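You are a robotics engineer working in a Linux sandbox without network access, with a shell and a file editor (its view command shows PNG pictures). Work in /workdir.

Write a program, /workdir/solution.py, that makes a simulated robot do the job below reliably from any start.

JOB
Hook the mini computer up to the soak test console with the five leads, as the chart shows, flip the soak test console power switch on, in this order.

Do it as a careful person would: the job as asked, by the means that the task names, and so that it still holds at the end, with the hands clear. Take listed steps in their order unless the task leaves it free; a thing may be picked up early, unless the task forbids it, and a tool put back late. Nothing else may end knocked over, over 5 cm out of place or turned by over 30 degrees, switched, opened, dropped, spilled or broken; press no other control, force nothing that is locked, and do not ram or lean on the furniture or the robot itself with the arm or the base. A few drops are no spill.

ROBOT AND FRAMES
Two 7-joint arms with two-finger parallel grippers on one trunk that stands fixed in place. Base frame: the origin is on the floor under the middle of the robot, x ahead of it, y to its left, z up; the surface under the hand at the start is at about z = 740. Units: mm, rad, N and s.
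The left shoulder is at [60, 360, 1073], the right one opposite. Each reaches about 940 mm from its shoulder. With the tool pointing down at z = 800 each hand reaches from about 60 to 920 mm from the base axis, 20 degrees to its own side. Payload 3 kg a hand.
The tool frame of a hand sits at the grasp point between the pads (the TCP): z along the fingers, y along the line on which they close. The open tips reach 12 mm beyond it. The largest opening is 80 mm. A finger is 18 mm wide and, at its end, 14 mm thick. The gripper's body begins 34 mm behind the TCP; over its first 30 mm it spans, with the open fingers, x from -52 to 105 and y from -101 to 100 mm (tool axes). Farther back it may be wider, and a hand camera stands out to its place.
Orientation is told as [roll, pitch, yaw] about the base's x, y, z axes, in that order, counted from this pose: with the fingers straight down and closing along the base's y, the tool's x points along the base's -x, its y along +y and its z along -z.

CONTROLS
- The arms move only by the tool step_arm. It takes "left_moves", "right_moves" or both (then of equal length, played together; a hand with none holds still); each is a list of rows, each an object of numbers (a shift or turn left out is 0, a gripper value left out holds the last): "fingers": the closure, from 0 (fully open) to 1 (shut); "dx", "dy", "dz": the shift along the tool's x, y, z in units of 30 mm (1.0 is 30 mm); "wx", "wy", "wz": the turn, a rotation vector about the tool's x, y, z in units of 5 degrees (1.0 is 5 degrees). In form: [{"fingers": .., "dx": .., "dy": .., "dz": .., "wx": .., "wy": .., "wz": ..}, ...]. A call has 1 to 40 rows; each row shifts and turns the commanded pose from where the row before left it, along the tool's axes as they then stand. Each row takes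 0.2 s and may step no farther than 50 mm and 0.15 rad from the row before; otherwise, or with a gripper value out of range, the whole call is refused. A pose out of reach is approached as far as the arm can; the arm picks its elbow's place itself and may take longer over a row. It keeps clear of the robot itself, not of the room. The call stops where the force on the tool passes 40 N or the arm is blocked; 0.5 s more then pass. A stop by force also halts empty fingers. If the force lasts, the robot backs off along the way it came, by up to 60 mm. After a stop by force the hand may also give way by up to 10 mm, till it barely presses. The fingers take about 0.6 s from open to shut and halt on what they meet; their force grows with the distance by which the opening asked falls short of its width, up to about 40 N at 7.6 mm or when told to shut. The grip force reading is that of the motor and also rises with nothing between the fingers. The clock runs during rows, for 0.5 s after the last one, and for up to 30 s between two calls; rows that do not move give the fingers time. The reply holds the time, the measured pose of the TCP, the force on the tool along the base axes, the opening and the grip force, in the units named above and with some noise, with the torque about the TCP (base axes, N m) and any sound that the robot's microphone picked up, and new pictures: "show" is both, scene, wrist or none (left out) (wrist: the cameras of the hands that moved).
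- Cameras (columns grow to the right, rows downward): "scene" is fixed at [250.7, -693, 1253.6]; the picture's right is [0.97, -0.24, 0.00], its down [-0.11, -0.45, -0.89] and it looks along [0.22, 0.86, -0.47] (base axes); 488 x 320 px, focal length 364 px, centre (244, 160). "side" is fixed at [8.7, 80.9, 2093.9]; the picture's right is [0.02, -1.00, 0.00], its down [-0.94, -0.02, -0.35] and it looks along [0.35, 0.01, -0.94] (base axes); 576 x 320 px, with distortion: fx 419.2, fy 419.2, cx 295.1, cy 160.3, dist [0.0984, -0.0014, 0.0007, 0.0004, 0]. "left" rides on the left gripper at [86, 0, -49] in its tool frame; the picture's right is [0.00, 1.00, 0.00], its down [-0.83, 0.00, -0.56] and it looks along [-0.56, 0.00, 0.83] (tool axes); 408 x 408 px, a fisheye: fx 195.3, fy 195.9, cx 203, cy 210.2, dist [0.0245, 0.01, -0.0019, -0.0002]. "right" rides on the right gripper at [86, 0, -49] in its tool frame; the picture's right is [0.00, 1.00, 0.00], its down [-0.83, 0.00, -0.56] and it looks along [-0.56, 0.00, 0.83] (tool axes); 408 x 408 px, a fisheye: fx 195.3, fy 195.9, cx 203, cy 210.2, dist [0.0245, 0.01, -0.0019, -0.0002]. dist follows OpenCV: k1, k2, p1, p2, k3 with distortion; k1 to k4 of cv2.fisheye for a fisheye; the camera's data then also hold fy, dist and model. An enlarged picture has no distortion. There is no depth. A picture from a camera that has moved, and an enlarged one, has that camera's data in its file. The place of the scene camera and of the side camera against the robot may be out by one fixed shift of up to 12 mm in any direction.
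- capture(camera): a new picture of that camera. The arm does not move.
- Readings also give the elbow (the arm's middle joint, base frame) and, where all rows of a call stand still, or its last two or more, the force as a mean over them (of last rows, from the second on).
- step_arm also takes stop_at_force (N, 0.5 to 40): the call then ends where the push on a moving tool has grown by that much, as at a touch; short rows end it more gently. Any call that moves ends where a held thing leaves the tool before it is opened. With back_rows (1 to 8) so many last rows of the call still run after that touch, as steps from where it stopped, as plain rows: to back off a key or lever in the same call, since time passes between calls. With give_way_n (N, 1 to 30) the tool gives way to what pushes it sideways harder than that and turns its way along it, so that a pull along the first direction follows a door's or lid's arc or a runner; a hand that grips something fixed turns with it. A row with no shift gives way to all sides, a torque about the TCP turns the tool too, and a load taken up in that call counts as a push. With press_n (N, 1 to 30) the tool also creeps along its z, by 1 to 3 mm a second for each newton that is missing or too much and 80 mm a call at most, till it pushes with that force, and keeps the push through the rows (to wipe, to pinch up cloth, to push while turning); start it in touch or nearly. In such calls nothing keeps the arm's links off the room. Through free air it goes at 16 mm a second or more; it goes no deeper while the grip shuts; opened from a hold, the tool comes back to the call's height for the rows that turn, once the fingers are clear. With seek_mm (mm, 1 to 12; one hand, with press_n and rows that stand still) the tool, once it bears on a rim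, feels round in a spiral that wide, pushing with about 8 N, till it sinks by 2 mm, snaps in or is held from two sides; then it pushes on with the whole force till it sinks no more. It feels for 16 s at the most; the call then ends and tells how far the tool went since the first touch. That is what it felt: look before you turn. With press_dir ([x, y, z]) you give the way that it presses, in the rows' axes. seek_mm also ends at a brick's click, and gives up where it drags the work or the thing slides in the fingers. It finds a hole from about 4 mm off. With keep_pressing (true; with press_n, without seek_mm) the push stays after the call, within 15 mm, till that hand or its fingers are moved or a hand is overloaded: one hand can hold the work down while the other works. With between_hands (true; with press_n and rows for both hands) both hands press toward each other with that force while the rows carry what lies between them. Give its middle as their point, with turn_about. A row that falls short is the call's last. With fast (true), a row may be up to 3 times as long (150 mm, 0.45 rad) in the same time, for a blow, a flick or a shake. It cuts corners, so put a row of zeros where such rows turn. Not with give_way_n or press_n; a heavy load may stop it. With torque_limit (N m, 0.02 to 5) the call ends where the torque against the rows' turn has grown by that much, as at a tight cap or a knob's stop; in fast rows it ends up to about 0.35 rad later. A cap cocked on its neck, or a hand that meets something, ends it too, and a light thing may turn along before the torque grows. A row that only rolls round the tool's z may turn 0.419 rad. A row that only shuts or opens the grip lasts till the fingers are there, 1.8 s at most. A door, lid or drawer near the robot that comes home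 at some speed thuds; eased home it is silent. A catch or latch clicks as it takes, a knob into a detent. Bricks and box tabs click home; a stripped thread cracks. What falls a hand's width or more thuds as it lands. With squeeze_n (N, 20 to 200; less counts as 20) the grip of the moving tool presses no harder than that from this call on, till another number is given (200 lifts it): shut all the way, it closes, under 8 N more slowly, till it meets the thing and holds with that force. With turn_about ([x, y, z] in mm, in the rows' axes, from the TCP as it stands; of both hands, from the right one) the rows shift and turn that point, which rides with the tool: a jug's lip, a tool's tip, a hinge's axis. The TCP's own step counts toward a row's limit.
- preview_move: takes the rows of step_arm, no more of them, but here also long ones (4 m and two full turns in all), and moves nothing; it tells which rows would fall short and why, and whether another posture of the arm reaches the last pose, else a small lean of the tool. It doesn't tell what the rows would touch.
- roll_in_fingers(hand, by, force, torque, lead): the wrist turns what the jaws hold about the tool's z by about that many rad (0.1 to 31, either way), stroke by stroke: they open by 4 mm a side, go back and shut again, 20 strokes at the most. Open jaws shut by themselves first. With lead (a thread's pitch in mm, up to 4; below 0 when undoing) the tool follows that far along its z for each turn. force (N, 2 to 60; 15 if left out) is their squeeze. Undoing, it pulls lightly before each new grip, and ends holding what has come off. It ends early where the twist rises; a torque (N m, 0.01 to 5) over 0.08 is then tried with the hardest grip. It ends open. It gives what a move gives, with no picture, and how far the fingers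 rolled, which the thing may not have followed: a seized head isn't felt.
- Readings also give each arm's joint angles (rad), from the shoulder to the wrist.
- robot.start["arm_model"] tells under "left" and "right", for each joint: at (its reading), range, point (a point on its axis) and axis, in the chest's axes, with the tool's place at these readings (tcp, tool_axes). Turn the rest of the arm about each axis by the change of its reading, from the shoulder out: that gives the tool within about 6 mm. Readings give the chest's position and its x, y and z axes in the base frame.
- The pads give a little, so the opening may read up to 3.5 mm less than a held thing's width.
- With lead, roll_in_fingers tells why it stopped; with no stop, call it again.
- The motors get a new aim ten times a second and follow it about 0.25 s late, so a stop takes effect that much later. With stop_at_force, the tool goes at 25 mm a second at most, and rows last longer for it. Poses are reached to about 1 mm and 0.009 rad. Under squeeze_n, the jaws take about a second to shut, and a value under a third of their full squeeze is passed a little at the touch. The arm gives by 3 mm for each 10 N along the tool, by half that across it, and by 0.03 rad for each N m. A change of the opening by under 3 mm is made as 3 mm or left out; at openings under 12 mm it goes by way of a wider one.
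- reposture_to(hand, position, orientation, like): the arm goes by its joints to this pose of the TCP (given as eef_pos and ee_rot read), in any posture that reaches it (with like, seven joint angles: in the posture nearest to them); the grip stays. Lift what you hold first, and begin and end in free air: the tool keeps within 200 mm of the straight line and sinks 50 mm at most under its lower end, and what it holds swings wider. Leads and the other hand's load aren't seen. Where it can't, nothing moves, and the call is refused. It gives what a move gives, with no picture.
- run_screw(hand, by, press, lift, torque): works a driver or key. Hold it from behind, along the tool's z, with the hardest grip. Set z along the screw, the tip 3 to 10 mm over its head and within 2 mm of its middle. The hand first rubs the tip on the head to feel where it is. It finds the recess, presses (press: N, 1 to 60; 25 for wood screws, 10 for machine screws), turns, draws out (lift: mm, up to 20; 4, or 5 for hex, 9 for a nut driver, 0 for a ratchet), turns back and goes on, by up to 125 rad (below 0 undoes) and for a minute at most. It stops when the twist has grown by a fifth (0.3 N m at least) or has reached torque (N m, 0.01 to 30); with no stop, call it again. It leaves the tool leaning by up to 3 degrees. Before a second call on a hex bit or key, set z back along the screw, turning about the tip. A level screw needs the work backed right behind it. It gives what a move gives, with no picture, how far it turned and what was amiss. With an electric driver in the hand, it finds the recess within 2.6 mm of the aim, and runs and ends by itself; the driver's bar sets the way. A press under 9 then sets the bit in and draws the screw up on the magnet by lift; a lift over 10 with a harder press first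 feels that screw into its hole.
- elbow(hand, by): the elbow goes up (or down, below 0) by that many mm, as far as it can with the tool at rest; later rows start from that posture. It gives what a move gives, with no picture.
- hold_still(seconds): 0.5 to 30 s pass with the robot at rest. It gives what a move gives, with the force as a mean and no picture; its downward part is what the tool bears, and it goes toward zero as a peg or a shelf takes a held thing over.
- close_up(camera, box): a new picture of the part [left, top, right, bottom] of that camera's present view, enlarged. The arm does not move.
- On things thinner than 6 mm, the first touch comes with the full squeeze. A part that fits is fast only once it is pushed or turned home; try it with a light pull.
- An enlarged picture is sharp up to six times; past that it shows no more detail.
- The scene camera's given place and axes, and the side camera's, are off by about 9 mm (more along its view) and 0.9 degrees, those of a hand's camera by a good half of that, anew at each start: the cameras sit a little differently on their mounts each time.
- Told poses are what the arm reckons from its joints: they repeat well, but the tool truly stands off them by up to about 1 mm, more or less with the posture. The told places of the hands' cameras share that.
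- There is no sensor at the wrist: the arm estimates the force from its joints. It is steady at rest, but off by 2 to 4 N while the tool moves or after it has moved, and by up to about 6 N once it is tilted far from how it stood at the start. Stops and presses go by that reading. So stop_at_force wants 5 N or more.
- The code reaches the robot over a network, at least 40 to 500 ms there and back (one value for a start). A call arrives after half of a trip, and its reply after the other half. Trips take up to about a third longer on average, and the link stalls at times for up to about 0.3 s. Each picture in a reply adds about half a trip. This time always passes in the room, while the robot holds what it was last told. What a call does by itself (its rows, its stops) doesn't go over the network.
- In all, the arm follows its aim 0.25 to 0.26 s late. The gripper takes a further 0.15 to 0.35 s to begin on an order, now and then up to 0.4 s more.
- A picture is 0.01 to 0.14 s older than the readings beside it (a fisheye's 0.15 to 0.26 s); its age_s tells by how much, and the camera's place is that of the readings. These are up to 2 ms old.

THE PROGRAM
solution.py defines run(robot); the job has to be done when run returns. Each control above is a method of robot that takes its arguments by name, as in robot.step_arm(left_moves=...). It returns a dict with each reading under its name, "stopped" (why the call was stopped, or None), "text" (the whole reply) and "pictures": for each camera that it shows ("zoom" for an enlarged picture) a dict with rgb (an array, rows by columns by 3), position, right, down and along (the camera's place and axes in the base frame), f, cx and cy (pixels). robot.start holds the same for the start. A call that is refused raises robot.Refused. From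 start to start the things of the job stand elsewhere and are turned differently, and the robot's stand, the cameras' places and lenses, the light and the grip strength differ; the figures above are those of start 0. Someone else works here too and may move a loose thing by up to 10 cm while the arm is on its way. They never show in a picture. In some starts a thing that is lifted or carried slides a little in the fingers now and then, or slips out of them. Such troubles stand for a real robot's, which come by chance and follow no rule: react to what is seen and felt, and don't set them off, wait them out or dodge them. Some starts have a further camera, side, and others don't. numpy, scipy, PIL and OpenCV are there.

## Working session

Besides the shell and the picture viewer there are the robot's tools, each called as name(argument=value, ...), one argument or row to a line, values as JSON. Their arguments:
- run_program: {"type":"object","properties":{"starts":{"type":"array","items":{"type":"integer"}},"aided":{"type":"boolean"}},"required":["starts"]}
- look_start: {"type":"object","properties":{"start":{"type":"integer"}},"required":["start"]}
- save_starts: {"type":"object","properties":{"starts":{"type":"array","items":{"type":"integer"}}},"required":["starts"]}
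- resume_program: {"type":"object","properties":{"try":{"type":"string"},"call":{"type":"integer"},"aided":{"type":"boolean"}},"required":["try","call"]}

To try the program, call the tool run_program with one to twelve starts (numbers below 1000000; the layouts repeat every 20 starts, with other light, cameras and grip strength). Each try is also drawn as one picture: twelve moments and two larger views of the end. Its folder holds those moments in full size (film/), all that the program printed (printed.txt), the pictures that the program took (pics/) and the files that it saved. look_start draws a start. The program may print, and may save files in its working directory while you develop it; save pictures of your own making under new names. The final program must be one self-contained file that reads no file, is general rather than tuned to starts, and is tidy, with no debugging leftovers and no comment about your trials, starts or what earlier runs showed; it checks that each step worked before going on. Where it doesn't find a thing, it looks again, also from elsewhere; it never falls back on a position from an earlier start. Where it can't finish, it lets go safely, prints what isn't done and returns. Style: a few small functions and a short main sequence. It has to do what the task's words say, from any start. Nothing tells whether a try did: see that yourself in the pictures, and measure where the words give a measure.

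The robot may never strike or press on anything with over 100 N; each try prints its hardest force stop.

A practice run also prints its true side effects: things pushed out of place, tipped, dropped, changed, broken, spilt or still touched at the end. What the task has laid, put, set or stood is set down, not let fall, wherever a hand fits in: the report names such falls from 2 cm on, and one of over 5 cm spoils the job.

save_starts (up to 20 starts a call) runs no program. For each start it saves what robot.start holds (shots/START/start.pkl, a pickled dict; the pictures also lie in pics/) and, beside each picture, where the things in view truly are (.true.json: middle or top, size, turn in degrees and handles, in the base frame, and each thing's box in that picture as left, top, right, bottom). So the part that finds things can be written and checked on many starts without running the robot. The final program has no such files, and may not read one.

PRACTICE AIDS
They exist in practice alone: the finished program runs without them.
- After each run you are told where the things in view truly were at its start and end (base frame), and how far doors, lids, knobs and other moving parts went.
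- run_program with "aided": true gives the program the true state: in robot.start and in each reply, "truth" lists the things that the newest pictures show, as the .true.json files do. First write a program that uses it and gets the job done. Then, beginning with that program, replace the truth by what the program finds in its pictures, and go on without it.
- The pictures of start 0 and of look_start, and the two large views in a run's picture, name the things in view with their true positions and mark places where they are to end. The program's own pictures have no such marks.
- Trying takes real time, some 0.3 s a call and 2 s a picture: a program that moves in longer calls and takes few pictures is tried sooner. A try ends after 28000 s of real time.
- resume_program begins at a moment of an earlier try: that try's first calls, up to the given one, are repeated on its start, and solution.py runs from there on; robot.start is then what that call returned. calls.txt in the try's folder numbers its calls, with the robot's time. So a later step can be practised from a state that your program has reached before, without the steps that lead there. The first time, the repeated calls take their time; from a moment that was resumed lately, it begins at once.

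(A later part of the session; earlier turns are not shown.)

```bash
cd /workdir; cat src/3_see.py src/4_leads.py; cat dev/main_sq.py; cat dev/resume.py; cat dev/sm.py
```

```text
# ---------------------------------------------------------------- seeing

class View:
    """A picture, and where points fall in it."""

    def __init__(self, picture, eye):
        self.picture = picture
        told = np.array([picture['right'], picture['down'], picture['along']]).T
        self.position = picture['position'] + told @ eye[:3]
        self.axes = told @ Rotation.from_rotvec(eye[3:]).as_matrix()
        self.rgb = np.asarray(picture['rgb'], np.float32)
        self.shade = np.log(cv2.GaussianBlur(self.rgb.mean(2), (0, 0), 0.8) + 8)

    def pixels(self, points):
        lens = self.picture
        x, y, z = np.moveaxis((points - self.position) @ self.axes, -1, 0)
        scale = 1 / np.maximum(z, 1)
        if lens.get('model') == 'fisheye':
            radius = np.hypot(x, y) + 1e-9
            angle = np.arctan2(radius, z)
            scale = angle * np.polyval([*lens['dist'][::-1], 1], angle ** 2) / radius
        return np.stack([lens['f'] * x * scale + lens['cx'], lens.get('fy', lens['f']) * y * scale + lens['cy']], -1)

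    def sample(self, image, points):
        """Values of an image of this view at a table of points; NaN outside it."""
        pixels = self.pixels(points).astype(np.float32)
        return cv2.remap(image, pixels, None, cv2.INTER_LINEAR, borderValue=(np.nan,) * 3)

    def contrast(self, points, image=None, most=0.5):
        """How much darker the first half of the points is than the second, pair by pair, for each row."""
        inner, outer = np.split(self.sample(self.shade if image is None else image, points), 2, axis=1)
        return np.nan_to_num(np.tanh((outer - inner) / most)).mean(1)

    def unhidden(self, points):
        """Whether points lie within the lens's circle and clear of the camera's own fingers."""
        rays = (points - self.position) @ self.axes
        return ~behind_hand(*np.moveaxis(rays, -1, 0)) & (rays[..., 2] > 0.47 * np.linalg.norm(rays, axis=-1))


def behind_hand(right, down, along):
    """Whether a hand, wide open, hides what lies this way from its camera."""
    return (down > 0.75 * along) | (down > 0.27 * along) & (abs(right) > 0.3 * along)


def search(score, start, spans, counts, rounds=4):
    """The best of a grid round the start, made finer round by round; and its score."""
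    best, spans, counts = np.array(start, float), np.array(spans, float), np.array(counts)
    for _ in range(rounds):
        grid = best + lattice(*[np.linspace(-s, s, n) for s, n in zip(spans, counts)])
        scores = score(grid)
        best = grid[np.argmax(scores)]
        spans, counts = 2.4 * spans / np.maximum(counts - 1, 1), np.minimum(counts, 7)
    return best, scores.max()


def plan_of(view, height, low, high, scale=1.0):
    """The level plane at a height as seen in a view, rows along x: its colours (NaN where unseen) and points."""
    xs, ys = (np.arange(a, b, 1 / scale) for a, b in zip(low, high))
    points = lattice(xs, ys, [height]).reshape(len(xs), len(ys), 3)
    rgb = view.sample(view.rgb, points)
    rgb[~view.unhidden(points)] = np.nan
    return rgb, points


def find_patch(evidence, points, length, width, rim, headings):
    """Pose and score of the rectangle that best holds the evidence inside and lacks it in a rim round it."""
    pitch = points[1, 0, 0] - points[0, 0, 0]
    reach = np.ceil((np.hypot(length, width) / 2 + 1.5 * rim) / pitch)
    x, y = np.mgrid[-reach:reach + 1, -reach:reach + 1] * pitch
    found = []
    for heading in headings:
        cos, sin = np.cos(heading), np.sin(heading)
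        beyond = np.maximum(abs(cos * x + sin * y) - length / 2, abs(cos * y - sin * x) - width / 2)
        inside, around = beyond < 0, (beyond >= 0) & (beyond < rim)
        scores = cv2.filter2D(np.nan_to_num(evidence).astype(np.float32), -1,
                              inside / inside.sum() - around / around.sum(), borderType=cv2.BORDER_CONSTANT)
        best = np.unravel_index(np.argmax(scores), scores.shape)
        found.append((np.r_[points[best], heading], scores[best]))
    return max(found, key=lambda item: item[1])


def outline(length, width, offsets, disc=False):
    """Points just inside a rectangle's or disc's edge, followed by their partners just outside."""
    if disc:
        angles = np.arange(16) * np.pi / 8
        normals = np.c_[np.cos(angles), np.sin(angles)]
        edge = normals * length / 2
    else:
        share = 0.8 * np.linspace(-1, 1, 6)
        edge = np.vstack([lattice([-1, 1], share), lattice([-1, 1], share)[:, ::-1]])
        normals = edge * (abs(edge) == 1)
        edge = edge * [length / 2, width / 2]
    return np.vstack([edge + side * offset * normals for side in (-1, 1) for offset in offsets])


def pairs(*parts):
    """Several such sets of partners as one."""
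    return np.vstack([np.split(part, 2)[side] for side in (0, 1) for part in parts])


def spot_computer(view):
    """Rough pose of the computer's first socket, from its black top with the yellow sticker."""
    low, high = np.array(CASES['computer'], float)
    rgb, points = plan_of(view, SOCKET_HEIGHT + high[2], (350, -100), (950, 700), 0.5)
    blue = rgb[..., 2] / np.nanpercentile(rgb[..., 2], 70)
    dark = np.clip(2 - 4 * blue, 0, 1) + (rgb[..., 2] < 0.75 * rgb[..., 1])
    top, _ = find_patch(np.minimum(dark, 1), points, *(high - low)[:2], 12, np.radians(np.arange(-30, 31, 3)))
    edge = np.insert(outline(*(high - low)[:2], (3, 6, 10)), 2, 0, axis=1)
    top, score = search(lambda tops: view.contrast(place(tops, edge)), top, (24, 24, 0, 0.1), (13, 13, 1, 9), 3)
    return shifted(top, *-(low + high)[:2] / 2, -high[2]), score


def redness(rgb):
    return np.clip(3 * (rgb[..., 0] - rgb[..., 1:].max(-1)) / (rgb[..., 0] + 30), 0, 1)


def spot_console(view):
    """Rough pose of the console's first socket, from the red rocker in its dark frame."""
    rgb, points = plan_of(view, SOCKET_HEIGHT + SWITCH[2], (400, -400), (800, 150))
    rocker, score = find_patch(redness(rgb), points, 24, 15, 5, [0])
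    return shifted(rocker, *-SWITCH), score


def pad_edges(opening, offsets):
    """Partner points inside and outside the dark finger pads' edges, in the tool frame."""
    near, far = opening / 2, opening / 2 + 9.45
    edges = [(lattice([9], [far], np.linspace(-4, 9, 8)), [0, 1, 0]),
             (lattice([8], np.linspace(near + 1, far - 2, 6), [10]), [0, 0, 1.3]),
             (lattice([-9], np.linspace(near + 1, far - 3, 4), [-6]), [-2, 0, 0])]
    return np.vstack([(edge + side * offset * np.array(normal)) * [1, finger, 1] for side in (-1, 1)
                      for offset in offsets for edge, normal in edges for finger in (-1, 1)])


def fit_eye(view, stance, opening):
    """How far the camera sits off its told place, from where it sees the pads; and the score."""
    def score(shifts, offsets):
        pads = stance[:3] + pad_edges(opening, offsets) @ tool_axes(stance).T
        return view.contrast(pads - (shifts @ view.axes.T)[:, None], most=1.0)

    rough, _ = search(lambda shifts: score(shifts, (0.7, 1.5)), (0, 0, 0), (14, 16, 16), (21, 25, 17), 2)
    return search(lambda shifts: score(shifts, (0.2, 0.4)), rough, (1.5, 1.5, 3), (11, 11, 13))


def socket_edges(sockets, offsets):
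    """Partner points inside and outside sockets, from the panel's first socket."""
    return pairs(*[np.insert(outline(s.width, s.height, offsets, s.round) - [s.along, 0], 0, 0, axis=1)
                   for s in sockets])


def fit_panel(view, pose, reach, free, filled=()):
    """Pose and score of a panel within reach (mm) of a pose, by its free sockets and the plugs in the filled ones.

    A filled one is given as the socket, its plug, and how much of that plug's colour the pixels show.
    """
    middle = np.array([0, np.mean([socket.along for socket in free + [item[0] for item in filled]]), 0])

    def score(poses, offsets):
        total = len(free) * view.contrast(place(poses, socket_edges(free, offsets) + middle))
        for socket, plug, shows in filled:
            edge = outline(plug.body + 7, plug.width, (2,)) - [plug.body / 2, socket.along]
            total += view.contrast(place(poses, np.insert(edge, 2, 0, axis=1) + middle), -shows, 1.0)
        return total / (len(free) + len(filled))

    count = int(reach) // 2 * 2 + 1
    rough, _ = search(lambda poses: score(poses, (1.8,)), shifted(pose, *-middle),
                      (reach / 2, reach, 0, reach / 400), (count // 2 + 1, count, 1, 9), 2)
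    best, quality = search(lambda poses: score(poses, (0.4, 0.9)), rough, (3.5, 1, 3, 0.012), (15, 5, 13, 5))
    log('  fit z', best[2])  # dev
    best[2] = SOCKET_HEIGHT
    return shifted(best, *middle), quality


def relative_to_table(rgb, hidden):
    """The colours of a picture as shares of those of the bare table nearby."""
    shares = rgb / np.percentile(rgb[hidden == hidden.min()], 78, axis=0)
    bare = np.float32(~hidden & (shares.max(2) > 0.4) & (np.ptp(shares, axis=2) < 0.22))[::4, ::4, None].repeat(3, 2)
    nearby = (cv2.blur(bare * rgb[::4, ::4], (31, 31)) + 0.1) / (cv2.blur(bare, (31, 31)) + 0.001)
    table = cv2.medianBlur(np.where(bare, rgb[::4, ::4], nearby).astype(np.uint8), 31)
    return cv2.GaussianBlur(rgb, (0, 0), 0.6) / (cv2.resize(table, hidden.shape) + 1.0)


class Sight:
    """The leads in a view: how much of each one's colour the pixels show."""

    def __init__(self, view, solids):
        self.view = view
        size = len(view.rgb)
        rows, columns = np.mgrid[:size, :size]
        hidden = np.uint8(behind_hand(columns - view.picture['cx'], rows - view.picture['cy'], view.picture['f']))
        for pose, low, high in solids:
            points = place(pose, brick(low - [2, 3, 0], high + 3))
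            points = points[(points - view.position) @ view.axes[:, 2] > 30]
            if len(points):
                cv2.fillConvexPoly(hidden, cv2.convexHull(view.pixels(points).astype(np.int32)), 1)
        ratio = relative_to_table(view.rgb, hidden > 0)
        tint = ratio - ratio.mean(2, keepdims=True)
        hues = np.array([hue - np.mean(hue) for hue in HUES.values()])
        strength = np.linalg.norm(hues, axis=1)
        along = tint @ hues.T / strength
        scale = view.picture['f'] / (view.position[2] - TABLE)
        deep = cv2.erode(hidden, np.ones((int(20 * scale),) * 2))
        shares = along / strength * (along >= along.max(2, keepdims=True)) * (1 - deep[..., None])
        shares = np.clip(shares / np.clip(0.7 * np.percentile(shares, 99.93, axis=(0, 1)), 0.38, 0.7) - 0.1, 0, 1)
        pale = np.clip(2 - 5 * np.linalg.norm(tint, axis=2) / (ratio.mean(2) + 0.15), 0, 1)
        dark = np.clip(2 - 2.8 * ratio.max(2), 0, 1) * pale * (1 - hidden)
        shows = dict(zip(HUES, np.moveaxis(shares, 2, 0)), hidden=hidden,
                     black=cv2.morphologyEx(dark, cv2.MORPH_TOPHAT, np.ones((int(36 * scale),) * 2)))
        self.shows = {name: image.astype(np.float32) for name, image in shows.items()}

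    def at(self, colour, points):
        """How much of a colour is seen at a table of points."""
        return np.nan_to_num(self.view.sample(self.shows[colour], points), nan=colour == 'hidden')

    def rays(self, colour, poses, start, turns):
        """For each pose and turn, how much of a colour lies on a short ray from a point ahead of the pose."""
        rays = np.c_[np.cos(turns), np.sin(turns), 0 * turns][:, None] * np.arange(4, 21, 4)[:, None] + [start, 0, -2]
        return self.at(colour, place(poses, rays.reshape(-1, 3))).reshape(-1, len(turns), 5).mean(2)

    def match(self, colour, middles):
        """How well a plug's body, with its middle at each pose, fills its outline and has a cable behind it."""
        plug, fan = PLUGS[colour], np.linspace(-0.45, 0.45, 7)
        edge = outline(plug.body, plug.width, (0.6, 1.6, 3))
        rise = plug.height * (0.25 if plug.round else 0.45)
        seen = np.min([self.at(colour, place(middles, np.insert(edge, 2, z, axis=1))) for z in (-rise, rise)], axis=0)
        rear, front, right, left = np.subtract(*np.split(seen, 2, axis=1)).reshape(-1, 3, 4, 6).mean((1, 3)).T
        behind = self.rays(colour, middles, -plug.body / 2 - 3, np.pi + fan).max(1)
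        ahead = self.rays(colour, middles, plug.body / 2 + 3, fan).max(1)
        return 0.5 * np.minimum(left, right) + 0.1 * (left + right + rear + behind - ahead) + 0.2 * front

    def plugs(self, colour, area, heading):
        """Poses and scores of the best likenesses of a plug in an area (pose, low, high), given its likely heading."""
        def rate(middles):
            return self.match(colour, middles) - 0.12 * np.maximum(0.5 - np.cos(middles[:, 3] - heading), 0)

        plug, (pose, low, high) = PLUGS[colour], area
        spots = place(pose, lattice(np.arange(low[0], high[0], 3), np.arange(low[1], high[1], 3), [0]))
        spots[:, 2] = TABLE + plug.height / 2
        fill = self.at(colour, spots[:, None] + lattice([-4, 0, 4], [-4, 0, 4], [0])).mean(1)
        middles = lattice(np.argsort(-fill)[:250], np.arange(24) * np.pi / 12)
        middles = np.c_[spots[middles[:, 0].astype(int)], middles[:, 1]]
        scores, found = rate(middles), []
        while len(found) < 3 and len(scores):
            middle, score = search(rate, middles[np.argmax(scores)], (3, 3, 0, 0.25), (7, 7, 1, 7), 3)
            middle[3] = (middle[3] + np.pi) % (2 * np.pi) - np.pi
            found.append((shifted(middle, plug.body / 2), score))
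            elsewhere = np.linalg.norm((middles - middle)[:, :2], axis=1) > 25
            middles, scores = middles[elsewhere], scores[elsewhere]
        return sorted(found, key=lambda item: -item[1])

    def cable(self, colour, plug):
        """Points along the cable behind a plug, as far as it can be followed."""
        poses, fan = [shifted(plug, -PLUGS[colour].body - 6)], np.linspace(-0.6, 0.6, 13)
        seen = 1
        while len(poses) < min(seen + 4, 25):
            scores = self.rays(colour, poses[-1][None], 0, np.pi + fan)[0] - 0.1 * abs(fan)
            poses.append(shifted(poses[-1] + [0, 0, 0, fan[np.argmax(scores)]], -8))
            seen = len(poses) if scores.max() > 0.12 else seen
        return np.array(poses)[:seen, :3]

    def clutter(self, colour, poses, ground):
        """For each pose of a plug, the share of some ground (x and y from it) that other leads cover or that is unseen."""
        points = place(poses, np.insert(ground, 2, 2 - PLUGS[colour].height / 2, axis=1))
        return np.max([self.at(other, points) for other in self.shows if other != colour], axis=0).mean(1)


def nudge(bench, case, left, kind, **options):
    pose, (low, high) = bench.cases[case], CASES[case]
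    u = (low[1] + high[1]) / 2 + left
    if kind == 'C':
        stance = poking(place(pose, [-26, u, high[2] - 15]), pose[3] + SIDE[case] * np.pi / 2, 0)
    elif kind == 'D':
        stance = poking(place(pose, [-30, u, high[2] - 30]), pose[3], 0.06)
    else:
        stance = poking(place(pose, [-30, u, 2]), pose[3], 0.45)
    way = np.r_[np.cos(pose[3]), np.sin(pose[3]), 0, 0, 0]
    arm = bench.arm
    if getattr(bench, 'kind', None) != (kind, case):
        let_go(arm)
        ends = [stance + [*(s * way[[1, 0]] * [-1, 1]), 0, 0, 0] for s in (-left - 100, -left + 100)]
        arm = bench.enlist(shifted(stance, up=70), stance, *ends)
        arm.grip(0 if kind in 'AC' else 24)
    bench.kind = kind, case
    arm.travel(stance)
    stop = arm.slide(stance + 48 * way, **options)
    log('NUDGE', kind, case, left, (arm.stance - stance) @ way, local(pose, arm.read('eef_pos'))[1] - u, arm.read('grip_width'), ([w for w in (stop or '').split('limit at ')[1:]] or [''])[0][:5])
    arm.stance = arm.measured() if 'give_way_n' in options else arm.stance
    arm.slide(stance)


def run(robot):
    bench = Bench(robot)
    try:
        for arm, case in zip(bench.arms, ORDER):
            calibrate(bench, arm, case)
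        for case in ORDER:
            find_panel(bench, case)
        for case in ORDER:
            for options in {}, {'give_way_n': 3}:
                for left in 90, -90:
                    nudge(bench, case, SIDE[case] * left, 'C', step=1.25, stop_at_force=20, **options)
                let_go(bench.arm)
                bench.kind = None
                find_panel(bench, case)
        for kind in 'CBDA':
            for left in np.linspace(-95, 95, 8):
                nudge(bench, 'console', left, kind, step=1.3, stop_at_force=26)
    except Exception:
        import traceback
        log('TROUBLE CRASH', traceback.format_exc())
        print('CRASH')
# resume.py <rundir name> <pic> [body.py]: builds solution.py that goes on after that picture; prints the call number
import sys,re,pickle,glob,numpy as np,subprocess,json,os
run,pic=sys.argv[1],int(sys.argv[2]); d='/workdir/runs/'+run; start=re.search(r'start(\d+)',run).group(1)
def nums(s): return [float(x) for x in re.findall(r'-?\d+\.?\d*(?:e-?\d+)?',s.replace('float64',''))]
S=pickle.load(open(f'/workdir/shots/{start}/start.pkl','rb'))
conv=lambda v: v.tolist() if isinstance(v,np.ndarray) else {k:conv(x) for k,x in v.items()} if isinstance(v,dict) else v
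base={'arm_model':conv(S['arm_model']),'chest position':conv(np.array(S['chest position']))}
lens={s:{k:conv(v) for k,v in S['pictures'][s].items() if k!='rgb'} for s in ('left','right')}
cases={};eyes={};seated=[];loose={};step=None;edge={}
for l in open(d+'/log.txt'):
    w=l.split()
    if not w: continue
    if w[0]=='pic' and int(w[1])>pic: break
    if w[0]=='pic': at=int(w[1])
    if w[0]=='EYE': eyes[w[1]]=nums(l)[:3]
    if w[0]=='PANEL' and nums(l)[7]>0.35: cases[w[1]]=nums(l)[:4]
    if w[0]=='STEP': step=(w[2],w[3])
    if w[0] in 'lr' and 'snap' in l and at<pic: seated.append(step)
f=sorted(glob.glob(f'{d}/{pic:03d}_*.pkl'))[0]; side=os.path.basename(f).split('_')[1]
call=[l.split()[0] for l in open(d+'/calls.txt') if l.split()[-1] in('close_up','capture')][pic-1]
main=open('/workdir/src/9_main.py').read()
body=open(sys.argv[3]).read() if len(sys.argv)>3 else '''
def body(bench):
    hook_up(bench, 'computer') if bench.waiting('computer') else None
    hook_up(bench, 'console')
'''
open('/tmp/main_resume.py','w').write(f'''
{body}

def run(robot):
    robot.start = dict(robot.hold_still(seconds=0.5), **{base!r})
    robot.start['pictures'] = {{s: dict(v, rgb=np.zeros((408, 408, 3), np.uint8)) for s, v in {lens!r}.items()}}
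    global spot_computer, spot_console
    kept = spot_computer, spot_console
    spot_computer = spot_console = lambda view: [None]
    bench = Bench(robot)
    spot_computer, spot_console = kept
    bench.cases = {{k: np.array(v) for k, v in {dict(sorted(cases.items()))!r}.items()}}
    bench.seated = set({seated!r})
    for arm in bench.arms:
        arm.eye[:3] = {eyes!r}[arm.side]
        log('EYE', arm.side, arm.eye[:3], 1.0)
    for case, pose in bench.cases.items():
        log('PANEL', case, pose, 'moved', np.zeros(3), 1.0, 'left')
    bench.arm = bench.arms[{side!r} == 'right']
    try:
        body(bench)
    except Exception:
        import traceback
        log('TROUBLE CRASH', traceback.format_exc())
        print('CRASH')
    log('END', bench.arm.reply['time'])
''')
subprocess.run(['bash','/workdir/dev/build.sh','/tmp/main_resume.py'])
print('call',call,'seated',seated,side)
# sm.py runprefix : one line of steps per try + anomalies
import sys,glob,re,numpy as np
def nums(s): return [float(x) for x in re.findall(r'-?\d+\.?\d*(?:e-?\d+)?',s)]
for d in sorted(glob.glob(f'/workdir/runs/{sys.argv[1]}*')):
    out=[];pic=0;notes=[]
    for l in open(d+'/log.txt'):
        l=re.sub(' +',' ',l).replace('np.float64','').strip(); w=l.split()
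        if not w: continue
        if w[0]=='pic': pic=w[1]
        elif w[0]=='STEP': out.append(('|' if w[3]=='console' and not any('|' in o for o in out) else '')+w[1][0].upper()+w[2][:3])
        elif w[0]=='TROUBLE': out.append('!'); notes.append(f'{pic}:{l[8:110]}')
        elif w[0]=='REFUSED': notes.append(f'{pic}:refused')
        elif w[0]=='SEEK': out.append('~')
        elif w[0]=='END': out.append('END '+w[1])
        elif w[0]=='EYE' and nums(l)[-1]<0.5: notes.append(l)
        elif w[0]=='PANEL' and (nums(l)[-1]<0.45 or int(pic)>5 and max(map(abs,nums(l)[4:7]))>28): notes.append(f'{pic}:panel {nums(l)[4:]}')
        elif w[0]=='seated' and sum(nums(l))<0.6: notes.append(f'{pic}:{l}')
        elif w[0]=='hover':
            n=nums(l)
            if n[4]<0.5 or len(n)>8 and (abs(n[5])>4 or abs(n[6])>4 or abs(n[8])>0.12): notes.append(f'{pic}:{l}')
        elif w[0]=='seen':
            n=nums(l)
            if n[3]<0.45 or len(n)>15 and (np.hypot(*n[12:14])>10 or abs(n[15])>0.3): notes.append(f'{pic}:seen {w[1]} {n[:4]} {n[12:14]}')
        elif w[0]=='socket':
            n=nums(l)
            if n[3]<0.5 or len(n)>6 and (abs(n[4])>4 or abs(n[6])>2): notes.append(f'{pic}:{l}')
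        elif w[0]=='SWITCH': out.append('sw')
        if w[0] in 'lr' and ('pop' in l or 'thud' in l): notes.append(f'{pic}:'+l[l.index('[\'heard'):])
    print(d.split('/')[-1],' '.join(out))
    for n in notes[:int(sys.argv[2]) if len(sys.argv)>2 else 12]: print('    ',n[:130])
```

```bash
cd /workdir; ls runs | tail -30; python dev/sm.py 031; nproc; cat dev/lg.sh dev/t_show.py dev/b_one.py
```

```text
027_start18
027_start2
027_start6
027_start7
028_start20
028_start21
028_start23
028_start25
028_start29
028_start30
028_start31
028_start32
028_start35
028_start37
028_start39
028_start47
030_start37
031_start22
031_start24
031_start25
031_start27
031_start30
031_start33
031_start35
031_start37
031_start38
031_start39
032_start24
032_start27
032_start35
031_start22 Myel Mbla Mbla Mred Rbla Sgre Pgre Syel Pyel ~ Sblu Pblu Pbla Pred Mred Pred |Myel Mred Rbla Sbla Pbla ~ ! Pbla Sred Pred Syel Pyel Mgre Sblu Pblu Sgre Pgre sw sw END 1281.6
     70:socket [2.38 0.49 0. ] 0.8637554 in hand [-0.97 -0.54 4. -0. ]
     71:socket [8.54 2.76 0. ] 0.88134414 in hand [-1.97 -0.5 4. -0. ]
     71:the black plug did not go into the console
     88:hover yellow [-6.01 -0.41 0. ] 0.01 0.86 truly [ 4.02 -0.23 -0.5 0.02]
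031_start24 Myel Rred Mbla Sgre Pgre ~ Pyel Myel Pyel Mred Mbla Sblu Pblu Pbla Mbla Pbla Sred Pred |Myel Rred Mred Rbla Pbla Sred Pred Syel Pyel Mgre Sblu Pblu Sgre Pgre sw sw END 1115.4
031_start25 Myel Mbla Mbla Rbla Sgre Pgre Syel ! Pyel Sblu Pblu Mred Pbla Mbla Pbla Sred Pred |Myel Sbla ! Pbla Mbla ! Sbla ! Pbla Mbla ! Sbla ! Pbla Mbla ! Sbla ! Pbla Mbla ! Sbla ! Pbla Mbla ! Sbla ! Pbla Mbla ! Sbla ! Pbla Mbla ! END 1013.8
     25:socket [13.25 2.19 0. ] 0.73785245 in hand [-4.57 -0.28 0. 0. ]
     28:the hand came down on something
     63:the hand came down on something
     66:the hand came down on something
     69:the hand came down on something
     72:the hand came down on something
     75:the hand came down on something
     78:the hand came down on something
     81:the hand came down on something
     84:the hand came down on something
     87:the hand came down on something
     90:the hand came down on something
031_start27 Mred Mbla Ryel ! Ryel Mgre Sgre Pgre ~ Pyel Sblu Pblu Pbla Pred |Mred Rbla Ryel Sbla Pbla ~ ! Sbla Pbla Sred Pred Mgre Syel Pyel Mgre Sblu Pblu Sgre Pgre sw sw END 1221.4
     4:panel [3.21, 0.33, 0.0, 0.43796915]
     6:panel [20.81, 3.22, 0.0, 0.44555378]
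     7:panel [0.2, 0.01, 0.0, 0.4486039]
     10:panel [-0.24, -0.02, 0.0, 0.4310364]
     13:panel [-0.4, 0.18, 0.0, 0.42745826]
     15:the left arm cannot go this way from its posture
     16:panel [0.36, -0.21, 0.0, 0.41825035]
     19:panel [-0.08, -0.0, 0.0, 0.42610714]
     22:panel [-0.12, -0.0, 0.0, 0.42238078]
     25:panel [0.36, 0.12, 0.0, 0.41636276]
     29:panel [1.3, -1.18, 0.0, 0.43969455]
     33:panel [-0.19, -0.0, 0.0, 0.44395372]
031_start30 Myel Mgre Mbla Sgre Pgre Syel Pyel Sblu Pblu Pbla Mbla Pbla Sred Pred |Mred Rbla Sbla Mgre ! Mgre ! Mgre ! Pbla ~ Mgre Sred Pred Myel Pyel Myel Rgre ! Rgre ! Rgre ! Rgre Syel Syel Pyel Myel Syel ! Pyel Sblu Pblu Mgre Pgre Mgre Pgre sw sw END 1546.1
     50:socket [7.6 0.05 0. ] 0.8483474 in hand [-5.14 1.82 -1. 0.01]
     63:hover green [5.99 0.87 0. ] -0.06 0.86 truly [-4.04 2.4 0.5 0.02]
     63:the hand came down on something
     66:the hand came down on something
     69:hover green [6.71 0.51 0. ] -0.08 0.78 truly [-4.84 0.89 0.5 0.03]
     69:the hand came down on something
     72:hover black [9.97 0.52 0. ] 0.02 0.85 truly [-9.45 -1.25 3.5 -0.05]
     73:socket [4.36 0.17 0. ] 0.5053599 in hand [-9.07 1.46 4. -0. ]
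     76:hover green [ 7.19 -0.51 0. ] -0.09 0.82 truly [-4.92 2.55 0.5 0.04]
     78:seen red [-210.62, -125.13, -2.18, 0.84] [-31.83, -5.79]
     78:seen green [-154.56, -244.85, -1.54, 0.75] [-25.53, 4.0]
     79:hover red [2.85 1.83 0. ] -0.01 0.98 truly [-34.58 -8.08 0. -2.57]
031_start33 Myel Mbla Sgre Pgre Syel Pyel Mred Sblu Pblu Pbla Sred Pred |Mred Myel Rbla Mbla Pbla Sred Pred Syel Pyel Sblu Pblu Sgre Pgre sw sw END 994.5
031_start35 Myel Mbla Sgre Pgre Syel Pyel Sblu Pblu Pbla Mbla Pbla Sred Pred |Mbla Mred Mred Rgre Pbla Mgre Rgre Sred Mgre Pred Syel Pyel Sblu Pblu Pgre sw sw END 1071.6
     63:hover black [0.07 1.32 0. ] 0.12 0.78 truly [ 4.13 -2.75 -0.5 0.01]
031_start37 Myel Mred Rbla Pgre Pyel Sblu Pblu Pbla Mbla Pbla Sred Pred |Mred Sbla Pbla Pred Syel Pyel Mgre Sblu Pblu Sgre Pgre sw sw END 1039.8
031_start38 Ryel Mbla Pgre ~ Pyel Mred Sblu Pblu Pbla Mbla Pbla Sred Pred |Myel Mred Rbla Sbla Pbla ~ Sred Pred Syel Pyel Mgre Sblu Pblu Sgre Pgre sw sw END 975.1
031_start39 Myel Mbla Mred Sgre Pgre Pyel Sblu Pblu Pbla Mbla Pbla Sred Pred |Myel Mbla Sbla ! Pbla Mbla ! Sbla ! Pbla Mbla ! Sbla ! Pbla Mbla ! Sbla ! Pbla Mbla ! Sbla ! Pbla Mbla ! Sbla ! Pbla Mbla ! Sbla ! Pbla Mbla ! Sbla ! END 917.3
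     57:the fingers did not shut on the black plug alone
     60:the hand came down on something
     63:the hand came down on something
     66:the hand came down on something
     69:the hand came down on something
     72:the hand came down on something
     75:the hand came down on something
     78:the hand came down on something
     81:the hand came down on something
     84:the hand came down on something
     87:the hand came down on something
     90:the hand came down on something
2
R=${1:-$(ls -d /workdir/runs/* | tail -1)}; grep -v '^    [lr] \|^  way\|^  swing\|^  offer\|^  seen\|^  seated\|^  spot' $R/log.txt | sed 's/  */ /g; s/\[ /[/g; s/ \]/]/g; s/np.float64//g' | awk '/^ pic/{p=$2; next} {print p":"$0}' | cut -c1-${2:-200}
from t_plug import *
import re
# t_show.py rundir cols scale n n n ...  (n+ = evidence)
d=sorted(glob.glob(f'runs/{sys.argv[1]}*'))[0]; ims=[];lab=[]
def cases_at(d,n):
    poses={}
    for l in open(d+'/log.txt'):
        w=l.split()
        if w[:1]==['pic'] and int(w[1])>n: break
        if w[:1]==['PANEL']:
            v=[float(x) for x in re.findall(r'-?\d+\.?\d*(?:e-?\d+)?',l.replace('float64',''))]
            if v[7]>0.25: poses[w[1]]=np.array(v[:4])
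    return poses
if __name__=='__main__':
  for n in sys.argv[4:]:
    k=int(n.strip('+')); f=glob.glob(f"{d}/{k:03d}_*.pkl")[0]; p=L(f); v=View(p,p['eye'])
    ims.append(paint(Sight(v,[(q,*np.array(CASES[c])) for c,q in cases_at(d,k).items()])) if '+' in n else v.rgb[...,::-1].astype(np.uint8)); lab.append(f.split('/')[-1][:-4])
  mont(ims,int(sys.argv[2]),'v/a.png',float(sys.argv[3]),lab)
def body(bench):
    for case in reversed(ORDER):
        persist(bench, square, case)
    persist(bench, advance, 'computer', Counter())
    survey(bench, 'computer')
    overlook(bench, 'computer', -160).look(None, 'whole')
```

```bash
cd /workdir; bash dev/lg.sh runs/031_start25 150 | awk -F: '$1>=55 && $1<=67' | cut -c1-150; python dev/t_show.py 031_start25 3 1.3 58 59 60 61 62 63; cp v/a.png v/b.png; python dev/t_show.py 031_start39 3 1.3 50 53 54 56 57 60
```

```text
55: hover red [6.17 -0.43 0.] 0.0 0.87 truly [-3.6 0.69 0. 0.]
55: held red Grip(back=20.5, height=1.5, tilt=0.21, skew=0) 0.0 -1.5
56: fit z 780.7
56: socket [8.46 2.51 0.] 0.7116126 in hand [-3.55 0.12 -1. 0.]
56: pushed 22 [0.65 2.76 0.49] [-1.6 1. 0.8] []
56: pushed 34 [6.45 2.87 0.29] [-31.3 0.2 8.2] ['heard: snap']
57: fit z 784.58
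57:PANEL computer [599.05 332.3 782. -0.01] moved [0.5 0.5 0.] 0.55524224 left
58: fit z 781.92
58:PANEL console [600.14 37.5 782. -0.] moved [0.16 0.31 0.] 0.63375705 left
58: empty black 0.02 0.0
58: empty yellow 0.0 0.0
58: empty red 0.0 0.0
58: empty green 0.0 0.0
58: empty blue 0.02 0.0
59:STEP move yellow console 0 607.5
60: hover yellow [-2.76 -1.14 0.] -0.03 1.02 truly [-0.68 0.65 -0.5 0.01]
60: held yellow Grip(back=2, height=4.0, tilt=-0.55, skew=-0.55) 0.0 -1.4
60: to [-115. -252. -35.5] -1.61 Grip(back=2, height=(4.0), tilt=-0.55, skew=0)
61: fit z 782.33
61:PANEL console [599.76 37.8 782. -0.01] moved [-0.38 0.3 0.] 0.75312567 right
61: empty black 0.02 0.0
61: empty yellow 0.0 0.0
61: empty red 0.0 0.0
61: empty green 0.0 0.0
61: empty blue 0.0 0.0
62: covered black [0.26]
62:STEP stage black console 0 645.1
63: hover black [-1.07 -0.06 0.] 0.12 0.96 truly [0.7 -0.07 -0.5 0.02]
63:TROUBLE the hand came down on something
64: fit z 781.8
64:PANEL console [600.01 37.43 782. -0.] moved [0.25 -0.37 0.] 0.6307445 left
64: empty black 0.05 0.0
64: empty yellow 0.0 0.0
64: empty red 0.0 0.0
64: empty green 0.0 0.0
64: empty blue 0.01 0.0
65: covered black [0.25]
65:STEP plug_in black console 0 674.5
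65:STEP move black console 0 674.5
66: hover black [-1.52 -4.4 0.] -0.04 0.82 truly [0.31 1.46 -0.5 0.06]
66:TROUBLE the hand came down on something
67: fit z 782.32
67:PANEL console [599.69 37.53 782. -0.01] moved [-0.32 0.1 0.] 0.7506249 right
67: empty black 0.03 0.0
67: empty yellow 0.0 0.0
67: empty red 0.0 0.0
67: empty green 0.0 0.0
67: empty blue 0.01 0.0
```

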